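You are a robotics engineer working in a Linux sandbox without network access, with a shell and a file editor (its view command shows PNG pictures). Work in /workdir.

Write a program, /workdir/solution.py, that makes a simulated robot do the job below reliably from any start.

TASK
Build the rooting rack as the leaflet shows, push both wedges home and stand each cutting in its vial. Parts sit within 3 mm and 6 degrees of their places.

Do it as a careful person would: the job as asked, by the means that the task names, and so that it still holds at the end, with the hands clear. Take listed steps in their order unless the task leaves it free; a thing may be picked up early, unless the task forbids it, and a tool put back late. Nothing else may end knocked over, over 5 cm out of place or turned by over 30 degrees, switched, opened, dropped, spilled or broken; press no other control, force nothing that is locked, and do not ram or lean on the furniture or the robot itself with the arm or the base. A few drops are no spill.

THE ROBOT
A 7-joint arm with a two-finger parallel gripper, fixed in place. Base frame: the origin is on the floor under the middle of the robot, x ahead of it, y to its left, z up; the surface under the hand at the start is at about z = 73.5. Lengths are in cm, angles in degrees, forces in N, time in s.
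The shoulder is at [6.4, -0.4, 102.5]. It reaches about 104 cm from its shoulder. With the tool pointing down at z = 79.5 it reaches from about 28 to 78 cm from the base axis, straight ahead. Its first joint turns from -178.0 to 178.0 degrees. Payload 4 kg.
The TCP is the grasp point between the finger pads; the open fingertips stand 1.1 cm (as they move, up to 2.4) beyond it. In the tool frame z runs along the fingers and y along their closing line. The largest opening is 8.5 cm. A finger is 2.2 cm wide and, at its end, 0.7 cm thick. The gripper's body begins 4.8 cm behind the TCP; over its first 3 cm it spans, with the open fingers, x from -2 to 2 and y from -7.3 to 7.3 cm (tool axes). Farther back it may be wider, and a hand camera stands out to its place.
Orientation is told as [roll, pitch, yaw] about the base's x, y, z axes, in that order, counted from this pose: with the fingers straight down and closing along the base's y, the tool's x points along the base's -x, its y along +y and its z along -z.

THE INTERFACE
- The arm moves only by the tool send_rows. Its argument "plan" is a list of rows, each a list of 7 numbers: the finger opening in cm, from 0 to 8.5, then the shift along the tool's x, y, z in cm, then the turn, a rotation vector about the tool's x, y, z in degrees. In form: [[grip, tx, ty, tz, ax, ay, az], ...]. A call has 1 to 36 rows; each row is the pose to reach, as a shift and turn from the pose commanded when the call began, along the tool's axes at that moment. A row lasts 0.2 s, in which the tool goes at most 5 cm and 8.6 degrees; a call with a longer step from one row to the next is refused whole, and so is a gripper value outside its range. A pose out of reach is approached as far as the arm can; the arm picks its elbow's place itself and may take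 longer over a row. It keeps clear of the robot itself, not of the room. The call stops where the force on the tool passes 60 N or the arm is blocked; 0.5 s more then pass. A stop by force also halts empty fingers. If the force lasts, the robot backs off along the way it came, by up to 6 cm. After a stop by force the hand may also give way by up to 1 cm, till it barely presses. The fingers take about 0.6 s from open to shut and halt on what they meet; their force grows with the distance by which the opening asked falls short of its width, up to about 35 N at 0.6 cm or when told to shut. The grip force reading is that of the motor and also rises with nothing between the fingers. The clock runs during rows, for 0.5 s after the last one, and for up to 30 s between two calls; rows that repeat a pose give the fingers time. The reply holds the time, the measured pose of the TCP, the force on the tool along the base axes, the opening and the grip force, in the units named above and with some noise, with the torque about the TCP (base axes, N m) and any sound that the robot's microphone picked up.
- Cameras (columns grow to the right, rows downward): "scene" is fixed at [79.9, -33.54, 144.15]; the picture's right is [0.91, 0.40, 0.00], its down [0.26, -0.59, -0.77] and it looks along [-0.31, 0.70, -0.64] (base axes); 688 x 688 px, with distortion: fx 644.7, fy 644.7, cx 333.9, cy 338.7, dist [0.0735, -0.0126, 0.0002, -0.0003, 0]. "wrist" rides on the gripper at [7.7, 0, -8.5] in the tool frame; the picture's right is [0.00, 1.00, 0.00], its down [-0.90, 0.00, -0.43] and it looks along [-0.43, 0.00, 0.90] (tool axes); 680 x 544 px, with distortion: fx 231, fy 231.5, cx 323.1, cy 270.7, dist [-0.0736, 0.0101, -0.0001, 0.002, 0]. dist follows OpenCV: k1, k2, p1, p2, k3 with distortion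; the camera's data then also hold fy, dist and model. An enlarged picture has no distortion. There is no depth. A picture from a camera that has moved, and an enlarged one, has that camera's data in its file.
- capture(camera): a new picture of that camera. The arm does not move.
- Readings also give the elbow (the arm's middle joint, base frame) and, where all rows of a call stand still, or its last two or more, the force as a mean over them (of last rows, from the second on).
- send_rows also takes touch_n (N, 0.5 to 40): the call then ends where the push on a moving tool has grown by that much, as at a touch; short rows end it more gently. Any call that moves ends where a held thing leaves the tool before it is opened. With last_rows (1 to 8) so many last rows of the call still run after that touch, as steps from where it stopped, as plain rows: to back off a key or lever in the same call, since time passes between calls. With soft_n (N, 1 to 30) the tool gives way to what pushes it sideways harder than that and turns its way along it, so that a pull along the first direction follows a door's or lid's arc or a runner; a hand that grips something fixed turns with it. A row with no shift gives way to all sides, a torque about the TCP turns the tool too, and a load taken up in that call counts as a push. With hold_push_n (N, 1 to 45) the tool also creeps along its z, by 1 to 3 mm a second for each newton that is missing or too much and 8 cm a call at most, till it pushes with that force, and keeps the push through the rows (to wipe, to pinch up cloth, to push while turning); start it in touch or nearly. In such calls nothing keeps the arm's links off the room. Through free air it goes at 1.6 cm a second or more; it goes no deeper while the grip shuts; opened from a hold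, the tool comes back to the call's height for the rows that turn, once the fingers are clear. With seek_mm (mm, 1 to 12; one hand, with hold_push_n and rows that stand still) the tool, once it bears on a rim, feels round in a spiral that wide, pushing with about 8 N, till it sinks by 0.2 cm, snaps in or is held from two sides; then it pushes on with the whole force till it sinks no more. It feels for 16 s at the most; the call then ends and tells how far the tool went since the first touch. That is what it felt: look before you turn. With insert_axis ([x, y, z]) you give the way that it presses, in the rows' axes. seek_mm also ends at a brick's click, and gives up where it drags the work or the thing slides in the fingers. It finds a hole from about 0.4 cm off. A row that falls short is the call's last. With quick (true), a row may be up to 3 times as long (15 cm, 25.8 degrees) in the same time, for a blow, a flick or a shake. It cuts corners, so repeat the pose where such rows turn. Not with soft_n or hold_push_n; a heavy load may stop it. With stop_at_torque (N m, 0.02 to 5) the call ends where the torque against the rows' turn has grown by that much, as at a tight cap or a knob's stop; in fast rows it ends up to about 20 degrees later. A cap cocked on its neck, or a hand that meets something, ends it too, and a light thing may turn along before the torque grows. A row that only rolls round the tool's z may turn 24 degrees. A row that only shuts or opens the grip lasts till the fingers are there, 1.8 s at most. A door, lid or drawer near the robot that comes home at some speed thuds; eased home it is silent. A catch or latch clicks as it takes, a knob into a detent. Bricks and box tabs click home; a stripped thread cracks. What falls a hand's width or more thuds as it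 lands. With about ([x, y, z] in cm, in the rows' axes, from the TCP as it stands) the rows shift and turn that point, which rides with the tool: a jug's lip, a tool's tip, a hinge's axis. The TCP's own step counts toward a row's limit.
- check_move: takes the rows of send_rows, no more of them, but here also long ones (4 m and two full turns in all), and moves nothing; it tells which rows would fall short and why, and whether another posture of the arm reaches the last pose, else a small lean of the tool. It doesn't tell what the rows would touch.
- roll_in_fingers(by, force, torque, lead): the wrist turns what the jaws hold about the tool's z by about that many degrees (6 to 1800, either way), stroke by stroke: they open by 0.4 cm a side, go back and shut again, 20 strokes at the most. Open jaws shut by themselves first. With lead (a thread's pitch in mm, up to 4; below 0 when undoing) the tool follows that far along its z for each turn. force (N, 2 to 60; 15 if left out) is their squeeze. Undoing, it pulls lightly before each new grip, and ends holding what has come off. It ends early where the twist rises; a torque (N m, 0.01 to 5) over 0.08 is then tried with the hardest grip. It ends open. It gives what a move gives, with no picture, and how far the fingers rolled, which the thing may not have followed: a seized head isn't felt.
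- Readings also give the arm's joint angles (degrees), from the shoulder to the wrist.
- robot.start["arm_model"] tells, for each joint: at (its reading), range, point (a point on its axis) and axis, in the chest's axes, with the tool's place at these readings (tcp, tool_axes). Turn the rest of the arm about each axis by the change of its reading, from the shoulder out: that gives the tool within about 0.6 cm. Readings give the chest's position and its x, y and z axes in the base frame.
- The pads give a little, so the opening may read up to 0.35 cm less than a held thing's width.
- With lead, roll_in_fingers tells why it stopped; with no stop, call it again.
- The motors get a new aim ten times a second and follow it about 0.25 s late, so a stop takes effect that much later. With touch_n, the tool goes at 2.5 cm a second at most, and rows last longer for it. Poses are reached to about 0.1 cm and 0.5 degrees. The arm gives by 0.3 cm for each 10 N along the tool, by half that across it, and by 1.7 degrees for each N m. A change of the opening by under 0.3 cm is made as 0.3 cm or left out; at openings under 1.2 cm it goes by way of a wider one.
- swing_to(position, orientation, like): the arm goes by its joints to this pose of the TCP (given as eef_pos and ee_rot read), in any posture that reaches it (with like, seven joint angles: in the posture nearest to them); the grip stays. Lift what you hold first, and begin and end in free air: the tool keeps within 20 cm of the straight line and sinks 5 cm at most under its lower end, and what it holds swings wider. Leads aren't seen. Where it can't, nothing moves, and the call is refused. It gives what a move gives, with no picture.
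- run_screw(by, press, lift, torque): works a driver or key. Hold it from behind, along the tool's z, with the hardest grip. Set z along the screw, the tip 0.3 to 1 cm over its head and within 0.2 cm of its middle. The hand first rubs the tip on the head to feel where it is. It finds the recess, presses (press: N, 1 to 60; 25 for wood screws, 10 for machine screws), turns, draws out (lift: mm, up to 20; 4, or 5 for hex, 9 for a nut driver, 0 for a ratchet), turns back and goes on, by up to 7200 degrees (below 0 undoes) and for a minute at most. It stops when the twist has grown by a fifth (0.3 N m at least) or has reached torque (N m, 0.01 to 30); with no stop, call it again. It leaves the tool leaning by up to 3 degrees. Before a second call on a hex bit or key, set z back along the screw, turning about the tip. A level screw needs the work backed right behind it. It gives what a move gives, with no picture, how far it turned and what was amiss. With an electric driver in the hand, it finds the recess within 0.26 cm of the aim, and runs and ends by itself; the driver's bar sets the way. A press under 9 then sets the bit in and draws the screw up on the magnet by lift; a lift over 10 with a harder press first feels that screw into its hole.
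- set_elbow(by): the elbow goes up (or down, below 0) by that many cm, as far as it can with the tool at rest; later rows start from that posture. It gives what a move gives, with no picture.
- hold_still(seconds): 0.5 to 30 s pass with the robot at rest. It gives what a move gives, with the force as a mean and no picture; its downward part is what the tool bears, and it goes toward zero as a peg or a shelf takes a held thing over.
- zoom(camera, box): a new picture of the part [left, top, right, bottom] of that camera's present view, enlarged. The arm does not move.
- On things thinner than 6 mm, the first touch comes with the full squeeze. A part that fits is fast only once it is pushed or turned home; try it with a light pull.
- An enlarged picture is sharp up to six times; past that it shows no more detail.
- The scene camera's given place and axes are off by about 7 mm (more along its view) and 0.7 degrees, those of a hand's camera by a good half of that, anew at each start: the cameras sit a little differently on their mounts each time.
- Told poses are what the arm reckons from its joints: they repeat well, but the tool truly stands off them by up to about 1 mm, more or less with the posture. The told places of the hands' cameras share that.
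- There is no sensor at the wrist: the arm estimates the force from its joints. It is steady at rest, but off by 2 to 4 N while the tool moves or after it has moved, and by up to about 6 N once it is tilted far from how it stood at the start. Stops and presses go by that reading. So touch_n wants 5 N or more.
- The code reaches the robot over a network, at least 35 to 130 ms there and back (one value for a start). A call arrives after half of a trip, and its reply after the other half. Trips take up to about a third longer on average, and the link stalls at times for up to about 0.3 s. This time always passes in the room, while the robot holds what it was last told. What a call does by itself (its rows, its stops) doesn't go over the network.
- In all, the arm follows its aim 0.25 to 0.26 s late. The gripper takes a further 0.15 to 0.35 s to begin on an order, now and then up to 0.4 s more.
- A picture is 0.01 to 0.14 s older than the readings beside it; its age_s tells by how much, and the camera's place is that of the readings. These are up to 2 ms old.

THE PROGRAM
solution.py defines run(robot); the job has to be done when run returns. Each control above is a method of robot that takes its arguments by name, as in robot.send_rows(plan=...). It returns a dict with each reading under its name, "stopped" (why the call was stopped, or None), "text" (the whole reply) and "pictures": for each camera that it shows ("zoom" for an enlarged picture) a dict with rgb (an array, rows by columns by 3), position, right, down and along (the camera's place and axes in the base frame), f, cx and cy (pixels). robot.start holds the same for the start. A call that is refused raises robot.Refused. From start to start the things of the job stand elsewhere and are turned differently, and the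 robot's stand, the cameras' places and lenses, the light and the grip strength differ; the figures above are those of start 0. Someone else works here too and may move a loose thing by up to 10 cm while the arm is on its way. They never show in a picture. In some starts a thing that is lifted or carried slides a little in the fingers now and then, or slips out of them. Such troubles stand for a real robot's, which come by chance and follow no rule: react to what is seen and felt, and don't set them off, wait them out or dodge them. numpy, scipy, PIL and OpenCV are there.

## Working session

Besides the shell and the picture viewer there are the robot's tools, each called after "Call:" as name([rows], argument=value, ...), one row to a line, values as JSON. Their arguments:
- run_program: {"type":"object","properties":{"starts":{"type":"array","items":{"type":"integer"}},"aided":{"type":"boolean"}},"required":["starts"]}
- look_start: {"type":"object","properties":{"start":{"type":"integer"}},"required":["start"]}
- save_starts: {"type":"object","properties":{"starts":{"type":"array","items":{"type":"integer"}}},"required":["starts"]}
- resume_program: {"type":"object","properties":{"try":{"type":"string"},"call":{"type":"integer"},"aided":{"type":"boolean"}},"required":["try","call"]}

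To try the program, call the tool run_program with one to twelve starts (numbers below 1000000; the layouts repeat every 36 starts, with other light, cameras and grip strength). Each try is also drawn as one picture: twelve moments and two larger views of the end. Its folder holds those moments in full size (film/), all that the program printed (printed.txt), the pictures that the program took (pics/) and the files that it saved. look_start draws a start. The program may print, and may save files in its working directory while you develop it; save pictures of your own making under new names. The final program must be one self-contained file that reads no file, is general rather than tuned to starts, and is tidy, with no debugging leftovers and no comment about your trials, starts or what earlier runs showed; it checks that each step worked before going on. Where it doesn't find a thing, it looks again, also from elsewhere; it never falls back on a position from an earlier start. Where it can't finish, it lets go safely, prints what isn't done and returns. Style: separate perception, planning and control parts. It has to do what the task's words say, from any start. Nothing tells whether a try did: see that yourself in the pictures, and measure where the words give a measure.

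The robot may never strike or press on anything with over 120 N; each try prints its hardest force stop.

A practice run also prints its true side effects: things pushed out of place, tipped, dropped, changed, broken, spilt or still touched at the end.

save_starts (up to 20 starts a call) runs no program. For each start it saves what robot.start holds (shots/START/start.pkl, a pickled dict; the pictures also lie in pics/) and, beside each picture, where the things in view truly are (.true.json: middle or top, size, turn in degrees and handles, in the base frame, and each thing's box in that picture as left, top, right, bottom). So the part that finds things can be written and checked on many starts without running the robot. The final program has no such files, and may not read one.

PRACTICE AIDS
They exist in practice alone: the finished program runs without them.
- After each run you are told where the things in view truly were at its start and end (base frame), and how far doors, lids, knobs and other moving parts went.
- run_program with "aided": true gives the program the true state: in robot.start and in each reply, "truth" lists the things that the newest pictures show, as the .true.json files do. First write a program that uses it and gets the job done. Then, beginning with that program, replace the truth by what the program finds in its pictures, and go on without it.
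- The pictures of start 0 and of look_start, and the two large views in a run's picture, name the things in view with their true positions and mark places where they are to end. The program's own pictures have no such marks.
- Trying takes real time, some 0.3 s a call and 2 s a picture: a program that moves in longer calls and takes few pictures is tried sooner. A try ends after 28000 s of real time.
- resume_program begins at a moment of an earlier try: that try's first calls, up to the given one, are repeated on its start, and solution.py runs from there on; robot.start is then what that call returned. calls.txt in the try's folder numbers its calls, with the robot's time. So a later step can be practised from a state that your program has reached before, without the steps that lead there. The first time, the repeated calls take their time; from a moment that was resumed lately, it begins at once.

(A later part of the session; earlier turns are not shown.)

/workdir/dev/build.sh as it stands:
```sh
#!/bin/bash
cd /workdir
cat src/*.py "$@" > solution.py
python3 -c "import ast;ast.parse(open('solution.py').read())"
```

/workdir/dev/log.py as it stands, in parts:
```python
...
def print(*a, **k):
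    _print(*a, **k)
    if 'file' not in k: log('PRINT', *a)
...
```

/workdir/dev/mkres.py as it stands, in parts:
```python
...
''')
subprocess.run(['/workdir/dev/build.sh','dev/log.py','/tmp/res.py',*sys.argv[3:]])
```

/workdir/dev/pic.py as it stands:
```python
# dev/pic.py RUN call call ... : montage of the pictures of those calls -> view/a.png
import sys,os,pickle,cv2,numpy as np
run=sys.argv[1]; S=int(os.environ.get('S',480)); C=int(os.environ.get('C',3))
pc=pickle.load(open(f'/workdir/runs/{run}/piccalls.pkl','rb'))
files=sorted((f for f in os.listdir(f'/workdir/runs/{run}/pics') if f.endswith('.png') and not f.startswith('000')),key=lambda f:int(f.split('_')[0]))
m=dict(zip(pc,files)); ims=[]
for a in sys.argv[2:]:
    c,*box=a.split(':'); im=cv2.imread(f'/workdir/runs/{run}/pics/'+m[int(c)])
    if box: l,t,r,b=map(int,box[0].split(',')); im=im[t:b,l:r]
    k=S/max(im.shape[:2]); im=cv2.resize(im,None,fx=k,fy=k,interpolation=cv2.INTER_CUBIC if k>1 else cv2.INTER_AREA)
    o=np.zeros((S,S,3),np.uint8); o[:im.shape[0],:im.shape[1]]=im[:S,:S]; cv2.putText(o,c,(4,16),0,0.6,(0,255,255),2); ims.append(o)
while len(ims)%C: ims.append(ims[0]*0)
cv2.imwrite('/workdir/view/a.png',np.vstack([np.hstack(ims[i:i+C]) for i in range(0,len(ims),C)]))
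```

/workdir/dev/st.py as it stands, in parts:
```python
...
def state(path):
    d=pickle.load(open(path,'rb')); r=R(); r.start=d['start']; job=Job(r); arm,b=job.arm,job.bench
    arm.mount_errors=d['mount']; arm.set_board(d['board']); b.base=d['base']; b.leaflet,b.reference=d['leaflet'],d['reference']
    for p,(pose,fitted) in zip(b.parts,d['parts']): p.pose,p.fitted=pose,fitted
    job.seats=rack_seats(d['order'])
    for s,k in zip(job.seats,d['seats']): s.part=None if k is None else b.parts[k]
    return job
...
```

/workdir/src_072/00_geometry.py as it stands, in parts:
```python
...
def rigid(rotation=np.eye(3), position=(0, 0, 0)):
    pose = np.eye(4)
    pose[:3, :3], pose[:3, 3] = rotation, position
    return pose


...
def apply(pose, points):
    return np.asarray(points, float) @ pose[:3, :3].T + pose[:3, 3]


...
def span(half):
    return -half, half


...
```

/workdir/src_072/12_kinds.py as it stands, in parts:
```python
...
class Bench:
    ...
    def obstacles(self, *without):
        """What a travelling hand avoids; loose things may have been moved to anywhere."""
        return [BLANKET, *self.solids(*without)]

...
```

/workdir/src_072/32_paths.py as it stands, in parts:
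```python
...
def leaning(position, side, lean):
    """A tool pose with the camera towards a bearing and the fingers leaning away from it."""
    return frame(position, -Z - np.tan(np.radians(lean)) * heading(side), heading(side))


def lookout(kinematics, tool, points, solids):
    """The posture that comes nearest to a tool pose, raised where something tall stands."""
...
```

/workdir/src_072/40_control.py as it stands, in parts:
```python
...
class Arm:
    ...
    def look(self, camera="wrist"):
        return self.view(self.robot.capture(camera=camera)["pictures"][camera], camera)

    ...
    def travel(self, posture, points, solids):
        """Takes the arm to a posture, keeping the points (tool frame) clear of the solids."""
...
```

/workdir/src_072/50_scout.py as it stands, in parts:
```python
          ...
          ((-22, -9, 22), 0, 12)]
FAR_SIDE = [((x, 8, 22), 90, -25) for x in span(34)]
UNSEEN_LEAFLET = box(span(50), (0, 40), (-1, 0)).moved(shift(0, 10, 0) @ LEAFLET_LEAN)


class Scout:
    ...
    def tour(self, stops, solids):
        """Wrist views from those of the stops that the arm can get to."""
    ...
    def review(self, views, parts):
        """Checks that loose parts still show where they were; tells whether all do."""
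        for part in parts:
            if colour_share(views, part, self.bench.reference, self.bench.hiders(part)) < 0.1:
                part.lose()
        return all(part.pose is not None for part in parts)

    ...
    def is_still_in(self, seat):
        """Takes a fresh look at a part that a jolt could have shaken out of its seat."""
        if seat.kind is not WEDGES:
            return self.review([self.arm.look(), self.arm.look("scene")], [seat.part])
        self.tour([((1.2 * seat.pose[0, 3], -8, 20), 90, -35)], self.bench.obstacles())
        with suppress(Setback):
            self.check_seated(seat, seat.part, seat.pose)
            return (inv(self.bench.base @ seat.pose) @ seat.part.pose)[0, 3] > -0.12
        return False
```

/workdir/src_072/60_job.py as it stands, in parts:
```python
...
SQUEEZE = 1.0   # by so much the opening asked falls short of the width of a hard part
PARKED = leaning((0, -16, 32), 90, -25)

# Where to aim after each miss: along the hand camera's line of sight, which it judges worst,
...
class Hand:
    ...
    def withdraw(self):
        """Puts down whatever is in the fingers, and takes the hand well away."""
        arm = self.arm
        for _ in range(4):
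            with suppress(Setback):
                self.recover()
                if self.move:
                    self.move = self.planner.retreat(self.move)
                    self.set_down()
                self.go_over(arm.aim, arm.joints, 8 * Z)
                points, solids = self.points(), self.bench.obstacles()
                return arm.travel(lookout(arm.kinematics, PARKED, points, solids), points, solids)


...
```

Call:
run_program(starts=[2544,2570,2607,2644,2687,2700,2741,2781,2819,2861])

```text
start 2544: the program ran to its end; ended at 1146 s after 779 calls; force stops 0; side effects: none; picture: runs/072_start2544/film.png
truly, at the start (base frame, cm): side cheek middle [34.4, 50.0, 79.6], turned -45.0 degrees; locking wedge middle [17.1, 55.5, 75.4], turned 12.0 degrees; side cheek middle [66.2, 18.1, 79.6], turned -45.0 degrees; locking wedge middle [30.9, 36.4, 75.4], turned -143.0 degrees; top rail middle [36.9, 20.6, 76.1], turned -45.0 degrees; rooting vial middle [12.5, 50.6, 79.9], turned 36.0 degrees; tradescantia cutting middle [52.8, 0.8, 75.8], turned 58.0 degrees; rooting vial middle [26.7, 51.2, 79.9], turned -111.0 degrees; pothos cutting middle [71.8, 9.9, 75.8], turned 68.0 degrees; rooting vial middle [35.1, 68.8, 74.9], turned -44.0 degrees; coleus cutting middle [56.9, 13.3, 75.9], turned 180.0 degrees; rooting vial middle [43.1, 26.1, 79.9], turned 174.0 degrees; philodendron cutting middle [62.1, -4.1, 75.8], turned 111.0 degrees; slate sign middle [27.3, 58.4, 76.8], turned -45.0 degrees
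truly, at the end (base frame, cm): side cheek middle [39.5, 42.7, 80.2], turned -45.0 degrees; locking wedge middle [59.2, 23.1, 84.4], turned 135.0 degrees; side cheek middle [59.0, 23.2, 80.2], turned -45.0 degrees; locking wedge middle [39.3, 42.9, 84.4], turned -45.0 degrees; top rail middle [49.3, 33.0, 82.9], turned -45.0 degrees; rooting vial middle [51.6, 30.7, 80.7], turned -54.0 degrees; tradescantia cutting middle [42.5, 39.7, 87.8], turned 69.0 degrees; rooting vial middle [47.0, 35.2, 80.7], turned -111.0 degrees; pothos cutting middle [47.0, 35.3, 87.7], turned -149.0 degrees; rooting vial middle [56.1, 26.2, 80.7], turned 2.0 degrees; coleus cutting middle [51.6, 30.7, 87.7], turned -156.0 degrees; rooting vial middle [42.5, 39.7, 80.7], turned -156.0 degrees; philodendron cutting middle [56.1, 26.1, 87.8], turned -164.0 degrees; slate sign middle [46.8, 30.5, 77.2], turned -45.0 degrees; work board middle [44.1, 27.9, 76.6], turned -45.0 degrees; rooting rack base middle [49.3, 33.0, 75.4], turned -45.0 degrees
vial 3: the vial is not where it was
Not done: nothing
calls 778 real 1965 t 1145.7

start 2570: the program ran to its end; ended at 898 s after 677 calls; force stops 0; side effects: none; picture: runs/072_start2570/film.png
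truly, at the start (base frame, cm): side cheek middle [30.9, 53.5, 79.6], turned -45.0 degrees; locking wedge middle [14.9, 58.0, 75.4], turned -17.0 degrees; side cheek middle [62.7, 21.7, 79.6], turned -45.0 degrees; locking wedge middle [40.2, 25.7, 75.4], turned 103.0 degrees; top rail middle [33.3, 24.1, 76.1], turned -45.0 degrees; rooting vial middle [29.6, 62.7, 79.9], turned 34.0 degrees; tradescantia cutting middle [72.7, 9.2, 75.8], turned 120.0 degrees; rooting vial middle [34.9, 58.7, 79.9], turned -12.0 degrees; pothos cutting middle [24.5, 25.0, 75.8], turned -132.0 degrees; rooting vial middle [6.9, 47.9, 79.9], turned 126.0 degrees; coleus cutting middle [49.3, 19.3, 75.8], turned 16.0 degrees; rooting vial middle [16.8, 46.0, 79.9], turned 18.0 degrees; philodendron cutting middle [47.4, 5.6, 75.8], turned -104.0 degrees; slate sign middle [23.8, 62.0, 76.8], turned -45.0 degrees; work board middle [40.6, 31.4, 76.6], turned -45.0 degrees; rooting rack base middle [45.7, 36.5, 75.4], turned -45.0 degrees
truly, at the end (base frame, cm): side cheek middle [36.0, 46.3, 80.2], turned -45.0 degrees; locking wedge middle [35.8, 46.4, 84.4], turned -45.0 degrees; side cheek middle [55.5, 26.8, 80.2], turned -45.0 degrees; locking wedge middle [55.6, 26.6, 84.4], turned 135.0 degrees; top rail middle [45.7, 36.5, 82.9], turned -45.0 degrees; rooting vial middle [48.0, 34.3, 80.7], turned 34.0 degrees; tradescantia cutting middle [39.0, 43.3, 87.8], turned -126.0 degrees; rooting vial middle [39.0, 43.3, 80.7], turned 3.0 degrees; pothos cutting middle [43.5, 38.8, 87.7], turned -161.0 degrees; rooting vial middle [52.5, 29.8, 80.7], turned 126.0 degrees; coleus cutting middle [48.1, 34.3, 87.7], turned -176.0 degrees; rooting vial middle [43.5, 38.8, 80.7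], turned -41.0 degrees; philodendron cutting middle [52.6, 29.8, 87.8], turned 166.0 degrees; slate sign middle [43.3, 34.1, 77.2], turned -45.0 degrees; work board middle [40.6, 31.4, 76.6], turned -45.0 degrees; rooting rack base middle [45.7, 36.5, 75.4], turned -45.0 degrees
Not done: nothing
calls 677 real 1621 t 898.5

start 2607: the program ran to its end; ended at 1062 s after 758 calls; force stops 0; side effects: none; picture: runs/072_start2607/film.png
truly, at the start (base frame, cm): side cheek middle [27.3, 57.0, 79.6], turned -45.0 degrees; locking wedge middle [7.0, 46.5, 75.4], turned 128.0 degrees; side cheek middle [59.2, 25.2, 79.6], turned -45.0 degrees; locking wedge middle [36.7, 34.5, 75.4], turned 93.0 degrees; top rail middle [29.8, 27.7, 76.1], turned -45.0 degrees; rooting vial middle [36.3, 68.7, 74.9], turned 137.0 degrees; tradescantia cutting middle [65.4, 29.0, 75.8], turned 34.0 degrees; rooting vial middle [8.1, 54.0, 79.9], turned -35.0 degrees; pothos cutting middle [49.2, 23.0, 76.1], turned -16.0 degrees; rooting vial middle [22.2, 47.0, 79.9], turned 87.0 degrees; coleus cutting middle [62.6, 1.6, 75.7], turned 30.0 degrees; rooting vial middle [0.5, 51.1, 79.9], turned 104.0 degrees; philodendron cutting middle [57.1, -3.0, 75.8], turned 150.0 degrees; slate sign middle [20.3, 65.5, 76.8], turned -45.0 degrees; work board middle [37.1, 34.9, 76.6], turned -45.0 degrees; rooting rack base middle [42.2, 40.1, 75.4], turned -45.0 degrees
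truly, at the end (base frame, cm): side cheek middle [32.4, 49.9, 80.2], turned -45.0 degrees; locking wedge middle [52.1, 30.1, 84.4], turned 135.0 degrees; side cheek middle [51.9, 30.3, 80.2], turned -45.0 degrees; locking wedge middle [32.2, 50.1, 84.4], turned -45.0 degrees; top rail middle [42.2, 40.1, 82.9], turned -45.0 degrees; rooting vial middle [48.9, 33.3, 80.7], turned 75.0 degrees; tradescantia cutting middle [35.4, 46.8, 87.8], turned 85.0 degrees; rooting vial middle [39.9, 42.3, 80.7], turned -35.0 degrees; pothos cutting middle [39.9, 42.4, 87.7], turned 20.0 degrees; rooting vial middle [35.4, 46.9, 80.7], turned 87.0 degrees; coleus cutting middle [44.5, 37.8, 87.7], turned -176.0 degrees; rooting vial middle [44.4, 37.8, 80.7], turned 105.0 degrees; philodendron cutting middle [49.0, 33.3, 87.8], turned -180.0 degrees; slate sign middle [39.7, 37.6, 77.2], turned -45.0 degrees; work board middle [37.1, 34.9, 76.6], turned -45.0 degrees; rooting rack base middle [42.2, 40.1, 75.4], turned -45.0 degrees
vial 2: the vial lies otherwise than it seemed
vial 4: the vial is not where it was
Not done: nothing
calls 758 real 1903 t 1062.0

start 2644: the program ran to its end; ended at 1115 s after 789 calls; force stops 0; side effects: none; picture: runs/072_start2644/film.png
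truly, at the start (base frame, cm): side cheek middle [34.4, 50.0, 79.6], turned -45.0 degrees; locking wedge middle [37.6, 31.9, 75.4], turned 138.0 degrees; side cheek middle [66.2, 18.1, 79.6], turned -45.0 degrees; locking wedge middle [70.7, 9.1, 75.4], turned 144.0 degrees; top rail middle [36.9, 20.6, 76.1], turned -45.0 degrees; rooting vial middle [11.7, 47.1, 79.9], turned 162.0 degrees; tradescantia cutting middle [56.6, 9.2, 75.8], turned 46.0 degrees; rooting vial middle [21.1, 62.9, 79.9], turned 53.0 degrees; pothos cutting middle [68.7, 1.8, 75.8], turned -71.0 degrees; rooting vial middle [21.1, 43.0, 79.9], turned 150.0 degrees; coleus cutting middle [43.4, 26.1, 75.8], turned 61.0 degrees; rooting vial middle [24.9, 53.6, 79.9], turned 83.0 degrees; philodendron cutting middle [50.3, 1.9, 75.7], turned -17.0 degrees; slate sign middle [27.3, 58.4, 76.8], turned -45.0 degrees; work board middle [44.1, 27.9, 76.6], turned -45.0 degrees; rooting rack base middle [49.3, 33.0, 75.4], turned -45.0 degrees
truly, at the end (base frame, cm): side cheek middle [39.5, 42.8, 80.2], turned -45.0 degrees; locking wedge middle [39.4, 42.9, 84.4], turned -45.0 degrees; side cheek middle [59.0, 23.3, 80.2], turned -45.0 degrees; locking wedge middle [59.2, 23.1, 84.4], turned 135.0 degrees; top rail middle [49.3, 33.0, 82.9], turned -45.0 degrees; rooting vial middle [51.6, 30.8, 80.7], turned 74.0 degrees; tradescantia cutting middle [42.5, 39.7, 87.8], turned 69.0 degrees; rooting vial middle [56.1, 26.3, 80.7], turned -36.0 degrees; pothos cutting middle [47.1, 35.3, 87.7], turned -178.0 degrees; rooting vial middle [42.5, 39.8, 80.7], turned 105.0 degrees; coleus cutting middle [51.7, 30.8, 87.7], turned -176.0 degrees; rooting vial middle [47.1, 35.3, 80.7], turned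 83.0 degrees; philodendron cutting middle [56.1, 26.3, 87.8], turned -161.0 degrees; slate sign middle [46.8, 30.6, 77.2], turned -45.0 degrees; work board middle [44.1, 27.9, 76.6], turned -45.0 degrees; rooting rack base middle [49.3, 33.0, 75.4], turned -45.0 degrees
slate: something close by is not where it was
slate: the slate is not where it was
right wedge: the wedge was not gripped
red cutting: no room for the fingers at the red cutting
Not done: nothing
calls 788 real 1765 t 1115.2

start 2687: the program ran to its end; ended at 954 s after 702 calls; force stops 0; side effects: none; picture: runs/072_start2687/film.png
truly, at the start (base frame, cm): side cheek middle [23.8, 60.6, 79.6], turned -45.0 degrees; locking wedge middle [19.5, 71.8, 75.4], turned 144.0 degrees; side cheek middle [55.6, 28.7, 79.6], turned -45.0 degrees; locking wedge middle [62.9, 30.4, 75.4], turned 108.0 degrees; top rail middle [26.3, 31.2, 76.1], turned -45.0 degrees; rooting vial middle [1.0, 57.4, 79.9], turned -160.0 degrees; tradescantia cutting middle [64.3, 21.4, 75.8], turned 105.0 degrees; rooting vial middle [13.7, 57.0, 79.9], turned -90.0 degrees; pothos cutting middle [60.2, 6.5, 75.8], turned 132.0 degrees; rooting vial middle [-0.2, 49.7, 79.9], turned -128.0 degrees; coleus cutting middle [42.0, 23.1, 75.8], turned 46.0 degrees; rooting vial middle [20.2, 49.2, 79.9], turned -88.0 degrees; philodendron cutting middle [48.6, 13.5, 75.8], turned 151.0 degrees; slate sign middle [16.7, 69.0, 76.8], turned -45.0 degrees; work board middle [33.5, 38.5, 76.6], turned -45.0 degrees; rooting rack base middle [38.6, 43.6, 75.4], turned -45.0 degrees
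truly, at the end (base frame, cm): side cheek middle [28.9, 53.3, 80.2], turned -45.0 degrees; locking wedge middle [28.8, 53.5, 84.4], turned -45.0 degrees; side cheek middle [48.4, 33.8, 80.2], turned -45.0 degrees; locking wedge middle [48.6, 33.7, 84.4], turned 135.0 degrees; top rail middle [38.7, 43.6, 82.9], turned -45.0 degrees; rooting vial middle [45.5, 36.8, 80.7], turned -164.0 degrees; tradescantia cutting middle [31.8, 50.5, 87.8], turned -125.0 degrees; rooting vial middle [36.4, 45.9, 80.7], turned -135.0 degrees; pothos cutting middle [36.4, 45.9, 87.7], turned -150.0 degrees; rooting vial middle [40.9, 41.4, 80.7], turned 141.0 degrees; coleus cutting middle [40.8, 41.3, 87.7], turned 44.0 degrees; rooting vial middle [31.9, 50.4, 80.7], turned -105.0 degrees; philodendron cutting middle [45.5, 36.8, 87.8], turned -148.0 degrees; slate sign middle [36.2, 41.1, 77.2], turned -45.0 degrees; work board middle [33.5, 38.5, 76.6], turned -45.0 degrees; rooting rack base middle [38.7, 43.6, 75.4], turned -45.0 degrees
vial 1: something close by is not where it was
vial 4: the vial has slid in the fingers
Not done: nothing
calls 702 real 1717 t 953.9

start 2700: the program ran to its end; ended at 1087 s after 752 calls; force stops 0; side effects: none; picture: runs/072_start2700/film.png
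truly, at the start (base frame, cm): side cheek middle [37.9, 60.6, 79.6], turned -45.0 degrees; locking wedge middle [26.0, 53.2, 75.4], turned -36.0 degrees; side cheek middle [69.8, 28.7, 79.6], turned -45.0 degrees; locking wedge middle [34.3, 49.9, 75.4], turned -43.0 degrees; top rail middle [40.4, 31.2, 76.1], turned -45.0 degrees; rooting vial middle [28.7, 66.8, 79.9], turned -136.0 degrees; tradescantia cutting middle [75.2, 24.7, 75.8], turned -2.0 degrees; rooting vial middle [36.1, 83.1, 74.9], turned 136.0 degrees; pothos cutting middle [45.0, 38.3, 75.8], turned 13.0 degrees; rooting vial middle [21.6, 69.7, 79.9], turned -154.0 degrees; coleus cutting middle [64.0, 1.5, 75.8], turned 114.0 degrees; rooting vial middle [18.3, 51.0, 79.9], turned -27.0 degrees; philodendron cutting middle [73.7, 8.9, 75.8], turned -62.0 degrees; slate sign middle [30.9, 69.0, 76.8], turned -45.0 degrees; work board middle [47.7, 38.5, 76.6], turned -45.0 degrees; rooting rack base middle [52.8, 43.6, 75.4], turned -45.0 degrees
truly, at the end (base frame, cm): side cheek middle [43.1, 53.4, 80.2], turned -45.0 degrees; locking wedge middle [62.7, 33.7, 84.4], turned 134.0 degrees; side cheek middle [62.6, 33.8, 80.2], turned -46.0 degrees; locking wedge middle [43.0, 53.6, 84.4], turned -46.0 degrees; top rail middle [52.8, 43.6, 82.9], turned -45.0 degrees; rooting vial middle [55.1, 41.3, 80.7], turned 180.0 degrees; tradescantia cutting middle [46.1, 50.4, 87.8], turned 84.0 degrees; rooting vial middle [59.6, 36.9, 80.7], turned 0.0 degrees; pothos cutting middle [50.6, 45.9, 87.7], turned 151.0 degrees; rooting vial middle [50.6, 45.9, 80.7], turned 161.0 degrees; coleus cutting middle [55.1, 41.4, 87.7], turned -147.0 degrees; rooting vial middle [46.1, 50.4, 80.7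], turned -27.0 degrees; philodendron cutting middle [59.6, 36.8, 87.8], turned 166.0 degrees; slate sign middle [50.3, 41.1, 77.2], turned -45.0 degrees; work board middle [47.7, 38.5, 76.6], turned -45.0 degrees; rooting rack base middle [52.8, 43.6, 75.4], turned -45.0 degrees
right wedge: something close by is not where it was
vial 4: the vial is not where it was
Not done: nothing
calls 752 real 1864 t 1086.6

start 2741: the program ran to its end; ended at 957 s after 713 calls; force stops 0; side effects: none; picture: runs/072_start2741/film.png
truly, at the start (base frame, cm): side cheek middle [34.4, 64.1, 79.6], turned -45.0 degrees; locking wedge middle [40.6, 42.4, 75.4], turned -122.0 degrees; side cheek middle [66.2, 32.3, 79.6], turned -45.0 degrees; locking wedge middle [65.0, 7.0, 75.4], turned -45.0 degrees; top rail middle [36.9, 34.8, 76.1], turned -45.0 degrees; rooting vial middle [30.0, 51.2, 79.9], turned 56.0 degrees; tradescantia cutting middle [73.1, 29.9, 75.8], turned -74.0 degrees; rooting vial middle [24.6, 55.2, 79.9], turned 135.0 degrees; pothos cutting middle [43.9, 37.8, 75.8], turned 81.0 degrees; rooting vial middle [18.7, 45.4, 79.9], turned 170.0 degrees; coleus cutting middle [50.0, 15.6, 75.8], turned 69.0 degrees; rooting vial middle [19.3, 77.1, 79.9], turned 31.0 degrees; philodendron cutting middle [76.0, 17.8, 75.8], turned 134.0 degrees; slate sign middle [27.3, 72.6, 76.8], turned -45.0 degrees; work board middle [44.1, 42.0, 76.6], turned -45.0 degrees; rooting rack base middle [49.3, 47.1, 75.4], turned -45.0 degrees
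truly, at the end (base frame, cm): side cheek middle [39.5, 56.9, 80.2], turned -45.0 degrees; locking wedge middle [39.3, 57.1, 84.4], turned -45.0 degrees; side cheek middle [59.0, 37.4, 80.2], turned -45.0 degrees; locking wedge middle [59.2, 37.3, 84.4], turned 135.0 degrees; top rail middle [49.3, 47.2, 82.9], turned -45.0 degrees; rooting vial middle [42.5, 53.9, 80.7], turned 27.0 degrees; tradescantia cutting middle [42.5, 53.9, 87.8], turned 114.0 degrees; rooting vial middle [47.0, 49.4, 80.7], turned 105.0 degrees; pothos cutting middle [47.1, 49.4, 87.7], turned 166.0 degrees; rooting vial middle [51.5, 44.8, 80.7], turned 171.0 degrees; coleus cutting middle [51.6, 44.8, 87.7], turned 154.0 degrees; rooting vial middle [56.1, 40.4, 80.7], turned -44.0 degrees; philodendron cutting middle [56.1, 40.4, 87.8], turned -164.0 degrees; slate sign middle [46.8, 44.7, 77.2], turned -45.0 degrees; work board middle [44.1, 42.0, 76.6], turned -45.0 degrees; rooting rack base middle [49.3, 47.1, 75.4], turned -45.0 degrees
Not done: nothing
calls 713 real 1626 t 957.1

start 2781: the program ran to its end; ended at 1340 s after 955 calls; force stops 0; side effects: none; picture: runs/072_start2781/film.png
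truly, at the start (base frame, cm): side cheek middle [59.6, 21.0, 79.6], turned -90.0 degrees; locking wedge middle [47.2, 5.2, 75.4], turned 37.0 degrees; side cheek middle [59.7, -24.0, 79.6], turned -90.0 degrees; locking wedge middle [39.9, -36.4, 75.4], turned -162.0 degrees; top rail middle [40.7, -1.5, 76.1], turned -90.0 degrees; rooting vial middle [42.3, 37.9, 79.9], turned 75.0 degrees; tradescantia cutting middle [54.9, -38.2, 75.8], turned 158.0 degrees; rooting vial middle [74.4, 26.2, 74.9], turned -88.0 degrees; pothos cutting middle [48.2, -3.7, 75.8], turned 3.0 degrees; rooting vial middle [47.8, 24.4, 79.9], turned 89.0 degrees; coleus cutting middle [51.7, -29.2, 75.8], turned 123.0 degrees; rooting vial middle [66.5, 10.3, 79.9], turned 4.0 degrees; philodendron cutting middle [45.5, -41.4, 75.8], turned -95.0 degrees; slate sign middle [60.6, 32.0, 76.8], turned -90.0 degrees; work board middle [50.9, -1.5, 76.6], turned -90.0 degrees; rooting rack base middle [58.2, -1.5, 75.4], turned -90.0 degrees
truly, at the end (base frame, cm): side cheek middle [58.1, 12.3, 80.2], turned -90.0 degrees; locking wedge middle [58.1, 12.6, 84.4], turned -90.0 degrees; side cheek middle [58.1, -15.2, 80.2], turned -90.0 degrees; locking wedge middle [58.1, -15.4, 84.4], turned 90.0 degrees; top rail middle [58.1, -1.5, 82.9], turned -90.0 degrees; rooting vial middle [58.2, -4.6, 80.7], turned 75.0 degrees; tradescantia cutting middle [58.1, 8.2, 87.8], turned -171.0 degrees; rooting vial middle [58.1, -11.0, 80.7], turned 150.0 degrees; pothos cutting middle [58.2, 1.7, 87.7], turned 136.0 degrees; rooting vial middle [58.1, 1.8, 80.7], turned 89.0 degrees; coleus cutting middle [58.2, -4.6, 87.7], turned 169.0 degrees; rooting vial middle [58.1, 8.2, 80.7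], turned -11.0 degrees; philodendron cutting middle [58.2, -11.0, 87.8], turned 136.0 degrees; slate sign middle [54.6, -1.5, 77.2], turned -90.0 degrees; work board middle [50.9, -1.5, 76.6], turned -90.0 degrees; rooting rack base middle [58.2, -1.5, 75.4], turned -90.0 degrees
top rail: the top rail has slid in the fingers
purple cutting: it has worked loose
purple cutting: it has worked loose
purple cutting: it has worked loose
purple cutting: it has worked loose
purple cutting: it has worked loose
Giving up: the parts will not stay in.
Not done: purple cutting
calls 954 real 2139 t 1340.3

start 2819: the program ran to its end; ended at 1180 s after 837 calls; force stops 0; side effects: none; picture: runs/072_start2819/film.png
truly, at the start (base frame, cm): side cheek middle [37.9, 53.5, 79.6], turned -45.0 degrees; locking wedge middle [53.9, 46.0, 75.4], turned -57.0 degrees; side cheek middle [69.8, 21.7, 79.6], turned -45.0 degrees; locking wedge middle [63.0, -4.8, 75.4], turned 54.0 degrees; top rail middle [40.4, 24.2, 76.1], turned -45.0 degrees; rooting vial middle [11.9, 48.6, 79.9], turned -70.0 degrees; tradescantia cutting middle [77.6, 17.5, 75.8], turned 165.0 degrees; rooting vial middle [24.8, 59.8, 79.9], turned -84.0 degrees; pothos cutting middle [75.6, 10.0, 75.8], turned -125.0 degrees; rooting vial middle [36.7, 41.6, 79.9], turned -135.0 degrees; coleus cutting middle [57.9, 12.4, 76.0], turned 131.0 degrees; rooting vial middle [44.0, 56.7, 79.9], turned 59.0 degrees; philodendron cutting middle [47.3, 28.5, 75.8], turned -153.0 degrees; slate sign middle [30.9, 62.0, 76.8], turned -45.0 degrees; work board middle [47.7, 31.4, 76.6], turned -45.0 degrees; rooting rack base middle [52.8, 36.5, 75.4], turned -45.0 degrees
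truly, at the end (base frame, cm): side cheek middle [43.1, 46.3, 80.2], turned -45.0 degrees; locking wedge middle [62.7, 26.6, 84.4], turned 135.0 degrees; side cheek middle [62.6, 26.8, 80.2], turned -45.0 degrees; locking wedge middle [42.9, 46.5, 84.4], turned -45.0 degrees; top rail middle [52.8, 36.6, 82.9], turned -45.0 degrees; rooting vial middle [59.6, 29.8, 80.7], turned -70.0 degrees; tradescantia cutting middle [46.1, 43.4, 87.8], turned -159.0 degrees; rooting vial middle [55.1, 34.3, 80.7], turned -84.0 degrees; pothos cutting middle [50.7, 38.8, 87.7], turned 166.0 degrees; rooting vial middle [46.0, 43.4, 80.7], turned -150.0 degrees; coleus cutting middle [55.1, 34.3, 87.7], turned -162.0 degrees; rooting vial middle [50.6, 38.8, 80.7], turned 74.0 degrees; philodendron cutting middle [59.7, 29.8, 87.8], turned -164.0 degrees; slate sign middle [50.3, 34.0, 77.2], turned -45.0 degrees; work board middle [47.7, 31.4, 76.6], turned -45.0 degrees; rooting rack base middle [52.8, 36.5, 75.4], turned -45.0 degrees
left cheek: something close by is not where it was
red cutting: the red cutting lies otherwise than it seemed
red cutting: the red cutting has slid in the fingers
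Not done: nothing
calls 837 real 1872 t 1179.9

start 2861: the program ran to its end; ended at 995 s after 714 calls; force stops 0; side effects: none; picture: runs/072_start2861/film.png
truly, at the start (base frame, cm): side cheek middle [34.4, 50.0, 79.6], turned -45.0 degrees; locking wedge middle [37.0, 29.1, 75.4], turned -62.0 degrees; side cheek middle [66.2, 18.1, 79.6], turned -45.0 degrees; locking wedge middle [57.8, -3.4, 75.4], turned -36.0 degrees; top rail middle [36.9, 20.6, 76.1], turned -45.0 degrees; rooting vial middle [9.1, 49.1, 79.9], turned 50.0 degrees; tradescantia cutting middle [62.5, 4.5, 75.8], turned -130.0 degrees; rooting vial middle [10.4, 42.9, 79.9], turned 32.0 degrees; pothos cutting middle [43.7, 25.3, 75.8], turned 39.0 degrees; rooting vial middle [21.8, 58.6, 79.9], turned -62.0 degrees; coleus cutting middle [72.3, 13.8, 75.8], turned 127.0 degrees; rooting vial middle [26.2, 51.8, 79.9], turned -137.0 degrees; philodendron cutting middle [71.2, -3.7, 75.8], turned 103.0 degrees; slate sign middle [27.3, 58.4, 76.8], turned -45.0 degrees
truly, at the end (base frame, cm): side cheek middle [39.5, 42.7, 80.2], turned -45.0 degrees; locking wedge middle [39.4, 42.9, 84.4], turned -45.0 degrees; side cheek middle [59.0, 23.2, 80.2], turned -45.0 degrees; locking wedge middle [59.2, 23.0, 84.4], turned 135.0 degrees; top rail middle [49.3, 32.9, 82.9], turned -45.0 degrees; rooting vial middle [56.1, 26.2, 80.7], turned -55.0 degrees; tradescantia cutting middle [42.5, 39.8, 87.8], turned -140.0 degrees; rooting vial middle [51.5, 30.7, 80.7], turned -57.0 degrees; pothos cutting middle [47.1, 35.2, 87.7], turned -149.0 degrees; rooting vial middle [47.0, 35.2, 80.7], turned -62.0 degrees; coleus cutting middle [51.6, 30.6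, 87.7], turned -156.0 degrees; rooting vial middle [42.5, 39.7, 80.7], turned -137.0 degrees; philodendron cutting middle [56.1, 26.2, 87.8], turned -164.0 degrees; slate sign middle [46.8, 30.5, 77.2], turned -45.0 degrees; work board middle [44.1, 27.9, 76.6], turned -45.0 degrees; rooting rack base middle [49.3, 33.0, 75.4], turned -45.0 degrees
Not done: nothing
calls 714 real 1693 t 994.7
```

```bash
cd /workdir; grep -E "share review|PRINT|PLAN|SEATED|found" runs/072_start2781/log.txt | tail -42 | cut -c1-170; for f in runs/072_*/log.txt; do grep -E "share review" $f | tail -4 | awk '{printf "%s %s  ", $4,$6}'; echo; done
```

```text
#737 SEATED left wedge [0.08 1.1 ]
#746 SEATED right wedge [0.11 1.47]
#748  share review purple cutting 0.09
#748 PRINT purple cutting: it has worked loose
#750  share review green cutting 0.36
#752  share review red cutting 0.5
#754  share review yellow cutting 0.63
#779  found purple cutting (array([ 7.63, 10.03,  0.6 ]), array([-1.  , -0.04,  0.  ])) 0.24
#787 SEATED left wedge [0.07 1.14]
#796 SEATED right wedge [0.01 0.04]
#798  share review purple cutting 0.08
#798 PRINT purple cutting: it has worked loose
#800  share review green cutting 0.37
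#802  share review red cutting 0.5
#804  share review yellow cutting 0.63
#828  found purple cutting (array([15.76, 11.27,  1.12]), array([ 0.02, -0.87, -0.5 ])) 0.28
#836 SEATED left wedge [0.08 1.11]
#845 SEATED right wedge [0.08 1.45]
#847  share review purple cutting 0.06
#847 PRINT purple cutting: it has worked loose
#849  share review green cutting 0.31
#851  share review red cutting 0.51
#853  share review yellow cutting 0.63
#878  found purple cutting (array([-21.68,   0.25,   1.99]), array([-0.94, -0.15, -0.3 ])) 0.25
#886 SEATED left wedge [0.08 1.24]
#895 SEATED right wedge [0.14 0.49]
#897  share review purple cutting 0.09
#897 PRINT purple cutting: it has worked loose
#899  share review green cutting 0.35
#901  share review red cutting 0.52
#903  share review yellow cutting 0.63
#926  found purple cutting (array([10.83, 11.3 ,  0.93]), array([-0.08, -0.93, -0.36])) 0.26
#934 SEATED left wedge [0.08 1.24]
#943 SEATED right wedge [0.09 1.46]
#945  share review purple cutting 0.06
#945 PRINT purple cutting: it has worked loose
#947  share review green cutting 0.35
#949  share review red cutting 0.51
#951  share review yellow cutting 0.64
#951 PRINT Giving up: the parts will not stay in.
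#954 PRINT Not done: purple cutting
#954 PRINT calls 954 real 2139 t 1340.3
purple 0.49  green 0.74  red 0.72  yellow 0.8  
purple 0.7  green 0.53  red 0.4  yellow 0.59  
purple nan  green 0.96  red 0.35  yellow 0.67  
purple nan  green 0.51  red 0.31  yellow 0.6  
purple nan  green 0.66  red 0.72  yellow 0.62  
purple nan  green 0.37  red 0.6  yellow 0.67  
purple nan  green 0.37  red 0.27  yellow 0.65  
purple 0.06  green 0.35  red 0.51  yellow 0.64  
purple 0.39  green 0.33  red 0.51  yellow 0.64  
purple 0.59  green 0.65  red 0.68  yellow 0.7  
```

```bash
cd /workdir; python3 dev/pic.py 072_start2781 747 748
```

```text
(no output)
```

View /workdir/view/a.png

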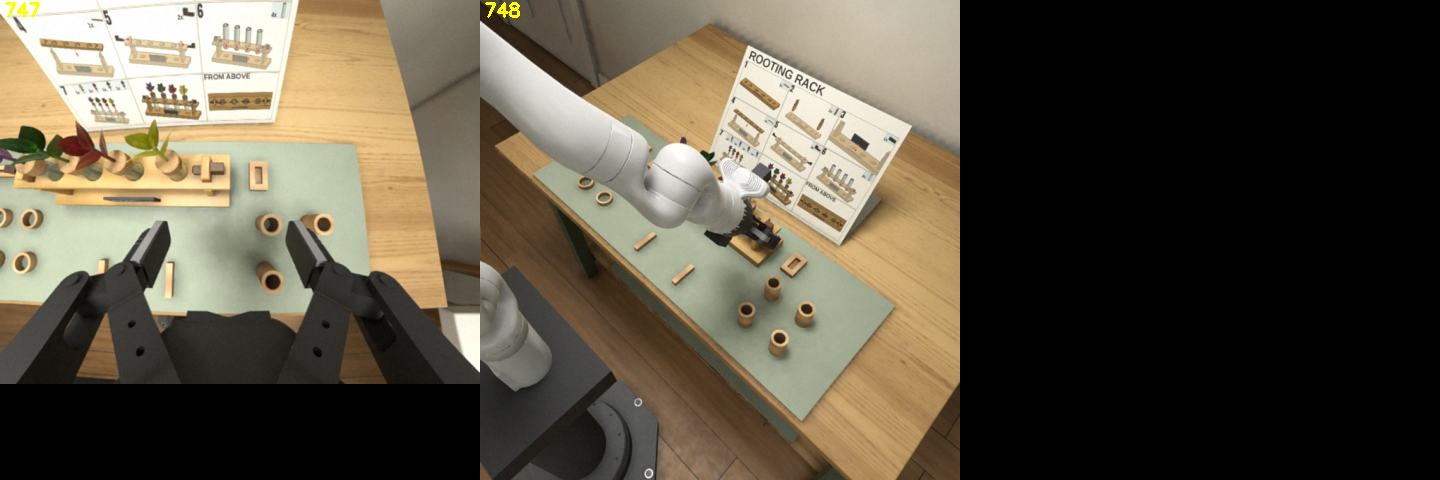

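```bash
cd /workdir; grep -n "def leaning" -A12 src/*.py; grep -n "def lookout" -A22 src/32_paths.py; dev/build.sh; cat > dev/t_x.py <<'E'
from st import *
f=sorted(glob.glob('runs/072_start2781/state*.pkl'),key=lambda f:int(f.split('state')[1][:-4]))[-1]
job=state(f); arm=job.arm
cam=rigid(np.c_[(0,1,0),(-0.9,0,-0.43),(-0.43,0,0.9)],(7.7,0,-8.5))
for stop in (((0,-16,32),90,-25),((0,-12,26),90,-45),((0,-14,24),90,-50)):
    C=leaning(*stop)@cam
    for s in job.seats[-4:]:
        p=apply(inv(C),apply(s.pose,[(0,0,0.7),(0,0,7.5)])); print(stop,(p[:,:2]/p[:,2:]*231+(323,270)).round().tolist(), norm(p,axis=1))
E
dev/py dev/t_x.py
```

```text
src/32_paths.py:90:def leaning(position, side, lean):
src/32_paths.py-91-    """A tool pose with the camera towards a bearing and the fingers leaning away from it."""
src/32_paths.py-92-    return frame(position, -Z - np.tan(np.radians(lean)) * heading(side), heading(side))
src/32_paths.py-93-
src/32_paths.py-94-
src/32_paths.py-95-def lookout(kinematics, tool, points, solids):
src/32_paths.py-96-    """The posture that comes nearest to a tool pose, raised where something tall stands."""
src/32_paths.py-97-    goals = np.array([shift(rise * Z) @ tool for rise in range(0, 20, 2)])
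src/32_paths.py-98-    q = np.clip(kinematics.solve(goals)[0], kinematics.low, kinematics.high)
src/32_paths.py-99-    q = kinematics.follow(goals, q)[0]
src/32_paths.py-100-    return q[np.argmax(clearance(carried(kinematics.forward(q)[0], points), solids, 3.0))]
src/32_paths.py-101-
src/32_paths.py-102-
95:def lookout(kinematics, tool, points, solids):
96-    """The posture that comes nearest to a tool pose, raised where something tall stands."""
97-    goals = np.array([shift(rise * Z) @ tool for rise in range(0, 20, 2)])
98-    q = np.clip(kinematics.solve(goals)[0], kinematics.low, kinematics.high)
99-    q = kinematics.follow(goals, q)[0]
100-    return q[np.argmax(clearance(carried(kinematics.forward(q)[0], points), solids, 3.0))]
101-
102-
((0, -16, 32), 90, -25) [[250.0, 172.0], [229.0, 144.0]] [34.42 28.54]
((0, -16, 32), 90, -25) [[299.0, 172.0], [292.0, 144.0]] [33.21 27.07]
((0, -16, 32), 90, -25) [[347.0, 172.0], [354.0, 144.0]] [33.21 27.07]
((0, -16, 32), 90, -25) [[396.0, 172.0], [417.0, 144.0]] [34.42 28.54]
((0, -12, 26), 90, -45) [[243.0, 241.0], [219.0, 207.0]] [29.61 24.13]
((0, -12, 26), 90, -45) [[296.0, 241.0], [288.0, 207.0]] [28.19 22.37]
((0, -12, 26), 90, -45) [[350.0, 241.0], [358.0, 207.0]] [28.19 22.37]
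((0, -12, 26), 90, -45) [[403.0, 241.0], [427.0, 207.0]] [29.61 24.13]
((0, -14, 24), 90, -50) [[242.0, 230.0], [218.0, 188.0]] [29.34 24.39]
((0, -14, 24), 90, -50) [[296.0, 230.0], [288.0, 188.0]] [27.91 22.65]
((0, -14, 24), 90, -50) [[350.0, 230.0], [358.0, 188.0]] [27.91 22.65]
((0, -14, 24), 90, -50) [[404.0, 230.0], [428.0, 188.0]] [29.34 24.39]
```

```bash
cd /workdir; cat > /tmp/e7.py <<'E'
import sys; sys.path.insert(0,'/workdir/dev'); from ed import *
sub('60_job.py','''PARKED = leaning((0, -16, 32), 90, -25)
''','')
sub('60_job.py','''                return arm.travel(lookout(arm.kinematics, PARKED, points, solids), points, solids)
''','''                parked = lookout(arm.kinematics, leaning(*PARKED), points, solids)
                return arm.travel(parked, points, solids)
''')
sub('50_scout.py','''FAR_SIDE = [((x, 8, 22), 90, -25) for x in span(34)]
''','''FAR_SIDE = [((x, 8, 22), 90, -25) for x in span(34)]
PARKED = (0, -16, 32), 90, -25
''')
sub('50_scout.py','''            return self.review([self.arm.look(), self.arm.look("scene")], [seat.part])
''','''            views = self.tour([PARKED], self.bench.obstacles())
            return not views or self.review(views, [seat.part])
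''')
E
python3 /tmp/e7.py; for r in 2644 2544 2607 2700; do echo == $r; grep -E -B7 "PRINT.*(not where|not gripped|no room)" runs/072_start$r/log.txt | grep -vE "swing" | cut -c1-160 | awk '!s[$0]++'; done | head -90
```

```text
== 2644
#105  fit confirm SLATE [104, 105] [ 0.04  0.02  0.    0.    0.   -0.09] s0.72 at [-33.46   2.52   0.4 ]
#105  fit confirm SLATE [104, 105] [-0.25  0.02  0.    0.    0.   -0.1 ] s0.69 at [-33.75   2.52   0.4 ]
#105  share bears_out slate 0.75
#105  share review vial 0.96
#105  share review vial 0.92
#105  share review vial 0.7
#105  share review vial 0.02
#105 PRINT slate: something close by is not where it was
--
#132  share review vial 0.92
#132  share review vial 0.69
#133   send_ n4 {'touch_n': 8.0} t210 [-35.67   2.51   7.14] F [ 0.  -1.6  2.5] g 1.66 0.1 
#135  fit confirm SLATE [134, 135] [ 0.02 -0.02  0.    0.    0.    0.01] s0.58 at [-33.43   2.52   0.4 ]
#135  fit confirm SLATE [134, 135] [ 0.02 -0.02 -0.    0.    0.    0.01] s0.58 at [-33.43   2.52   0.4 ]
#135  fit confirm SLATE [134, 135] [ 0.02 -0.02  0.    0.    0.    0.02] s0.58 at [-33.42   2.52   0.4 ]
#135  share bears_out slate 0.06
#135 PRINT slate: the slate is not where it was
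#290  fit confirm WEDGE [289, 290] [-0.19  0.6  -0.   -0.   -0.   -2.98] s0.16 at [31.91 -2.69  1.6 ]
#290  fit confirm WEDGE [289, 290] [ 0.02  0.01 -0.   -0.    0.    0.34] s0.46 at [33.16 -1.54  1.6 ]
#290  fit confirm WEDGE [289, 290] [ 0.95  0.21  0.   -0.   -0.    0.84] s0.20 at [32.65 -1.82  1.6 ]
#290  share bears_out wedge 1.0
#291   send_ n2 {'touch_n': 8.0} t428 [30.36 -1.97  3.45] F [-1.3 -0.1  1. ] g 2.41 0.0 
#292   send_ n2  t430 [30.45 -1.92  3.46] F [0.1 0.3 0.5] g 0.22 0.1 
#293   send_ n2  t431 [30.46 -1.91  3.46] F [0.2 0.2 0.5] g 2.41 0.1 
#293 PRINT right wedge: the wedge was not gripped
#678  fit confirm CUTTING [677, 678] [ 0.13 -0.11  0.09 -0.    1.79  0.29] s0.79 at [-16.01 -15.29   1.66]
#678  share bears_out red cutting 0.7
#679   send_ n5 {'touch_n': 8.0} t989 [-13.91 -14.06   5.58] F [2.5 0.2 2.2] g 4.18 0.1 
#681  fit confirm CUTTING [680, 681] [-0.03 -0.01 -0.03  0.    0.37  0.1 ] s0.77 at [-16.04 -15.31   1.63]
#681  fit confirm CUTTING [680, 681] [-0.03 -0.01 -0.03 -0.    0.32 -0.02] s0.77 at [-16.03 -15.31   1.63]
#681  fit confirm CUTTING [680, 681] [-0.04 -0.01 -0.03  0.    0.34 -0.02] s0.77 at [-16.04 -15.31   1.63]
#681  share bears_out red cutting 0.72
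#681 PRINT red cutting: no room for the fingers at the red cutting
== 2544
#363   send_ n1  t508 [-3.17 -0.1  16.73] F [-1.  -0.3 -0.4] g 4.0 0.0 
#367  fit confirm VIAL [366, 367] [ 0.02 -0.02  0.    0.    0.    0.  ] s0.33 at [-38.38 -13.6    0.  ]
#367  fit confirm VIAL [366, 367] [ 0.03 -0.02  0.    0.    0.    0.  ] s0.33 at [-38.38 -13.6    0.  ]
#367  share bears_out vial 0.56
#367 PRINT vial 3: the vial is not where it was
== 2607
#442  fit confirm VIAL [441, 442] [ 0.   -0.03  0.    0.    0.    0.08] s0.30 at [-24.24  10.82   0.5 ]
#442  fit confirm VIAL [441, 442] [ 0.01 -0.03  0.   -0.    0.    0.09] s0.30 at [-24.24  10.83   0.5 ]
#442  fit right_way_round rack [442] [-0.    0.03 -0.23  0.01  0.01  0.  ] s0.19 at [-24.23  10.59   0.53]
#442  fit right_way_round rack [442] [-0.   -0.    0.03  0.07  0.07 -0.  ] s0.12 at [-24.55  21.78   0.5 ]
#442  share bears_out vial 0.68
#442 PRINT vial 4: the vial is not where it was
== 2700
#247  fit confirm WEDGE [246, 247] [-0.18 -0.57  0.    0.   -0.    4.22] s0.21 at [-25.35 -13.11   1.6 ]
#247  fit confirm WEDGE [246, 247] [ 0.21 -0.   -0.    0.    0.    0.07] s0.59 at [-25.64 -12.21   1.6 ]
#247  fit confirm WEDGE [246, 247] [ 0.93  0.75 -0.    0.    0.   -2.36] s0.25 at [-25.34 -12.35   1.6 ]
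#247  share bears_out wedge 1.0
#247  share review vial 0.94
#247  share review vial 0.24
#247  share review vial 0.08
#247 PRINT right wedge: something close by is not where it was
--
#464  share bears_out vial 0.48
#464  share review green cutting nan
#465   send_ n5 {'touch_n': 8.0} t702 [ -8.44 -14.06   5.31] F [ 1.1  2.8 -1.7] g 4.04 0.1 
#467  fit confirm VIAL [466, 467] [ 0.01  0.02 -0.    0.    0.   -0.08] s0.50 at [-19.42 -14.05   1.4 ]
#467  fit confirm VIAL [466, 467] [ 0.    0.02 -0.    0.    0.   -0.08] s0.49 at [-19.42 -14.05   1.4 ]
#467  fit confirm VIAL [466, 467] [ 0.02  0.02 -0.    0.    0.   -0.07] s0.51 at [-19.41 -14.05   1.4 ]
#467  share bears_out vial 0.05
#467 PRINT vial 4: the vial is not where it was
```

```bash
cd /workdir; dev/build.sh dev/log.py; python3 -c "
print([36*(80+k)+L for k,L in enumerate([9,1,3,12,18,20,21,22,25,24,14])])"
```

```text
[2889, 2917, 2955, 3000, 3042, 3080, 3117, 3154, 3193, 3228, 3254]
```

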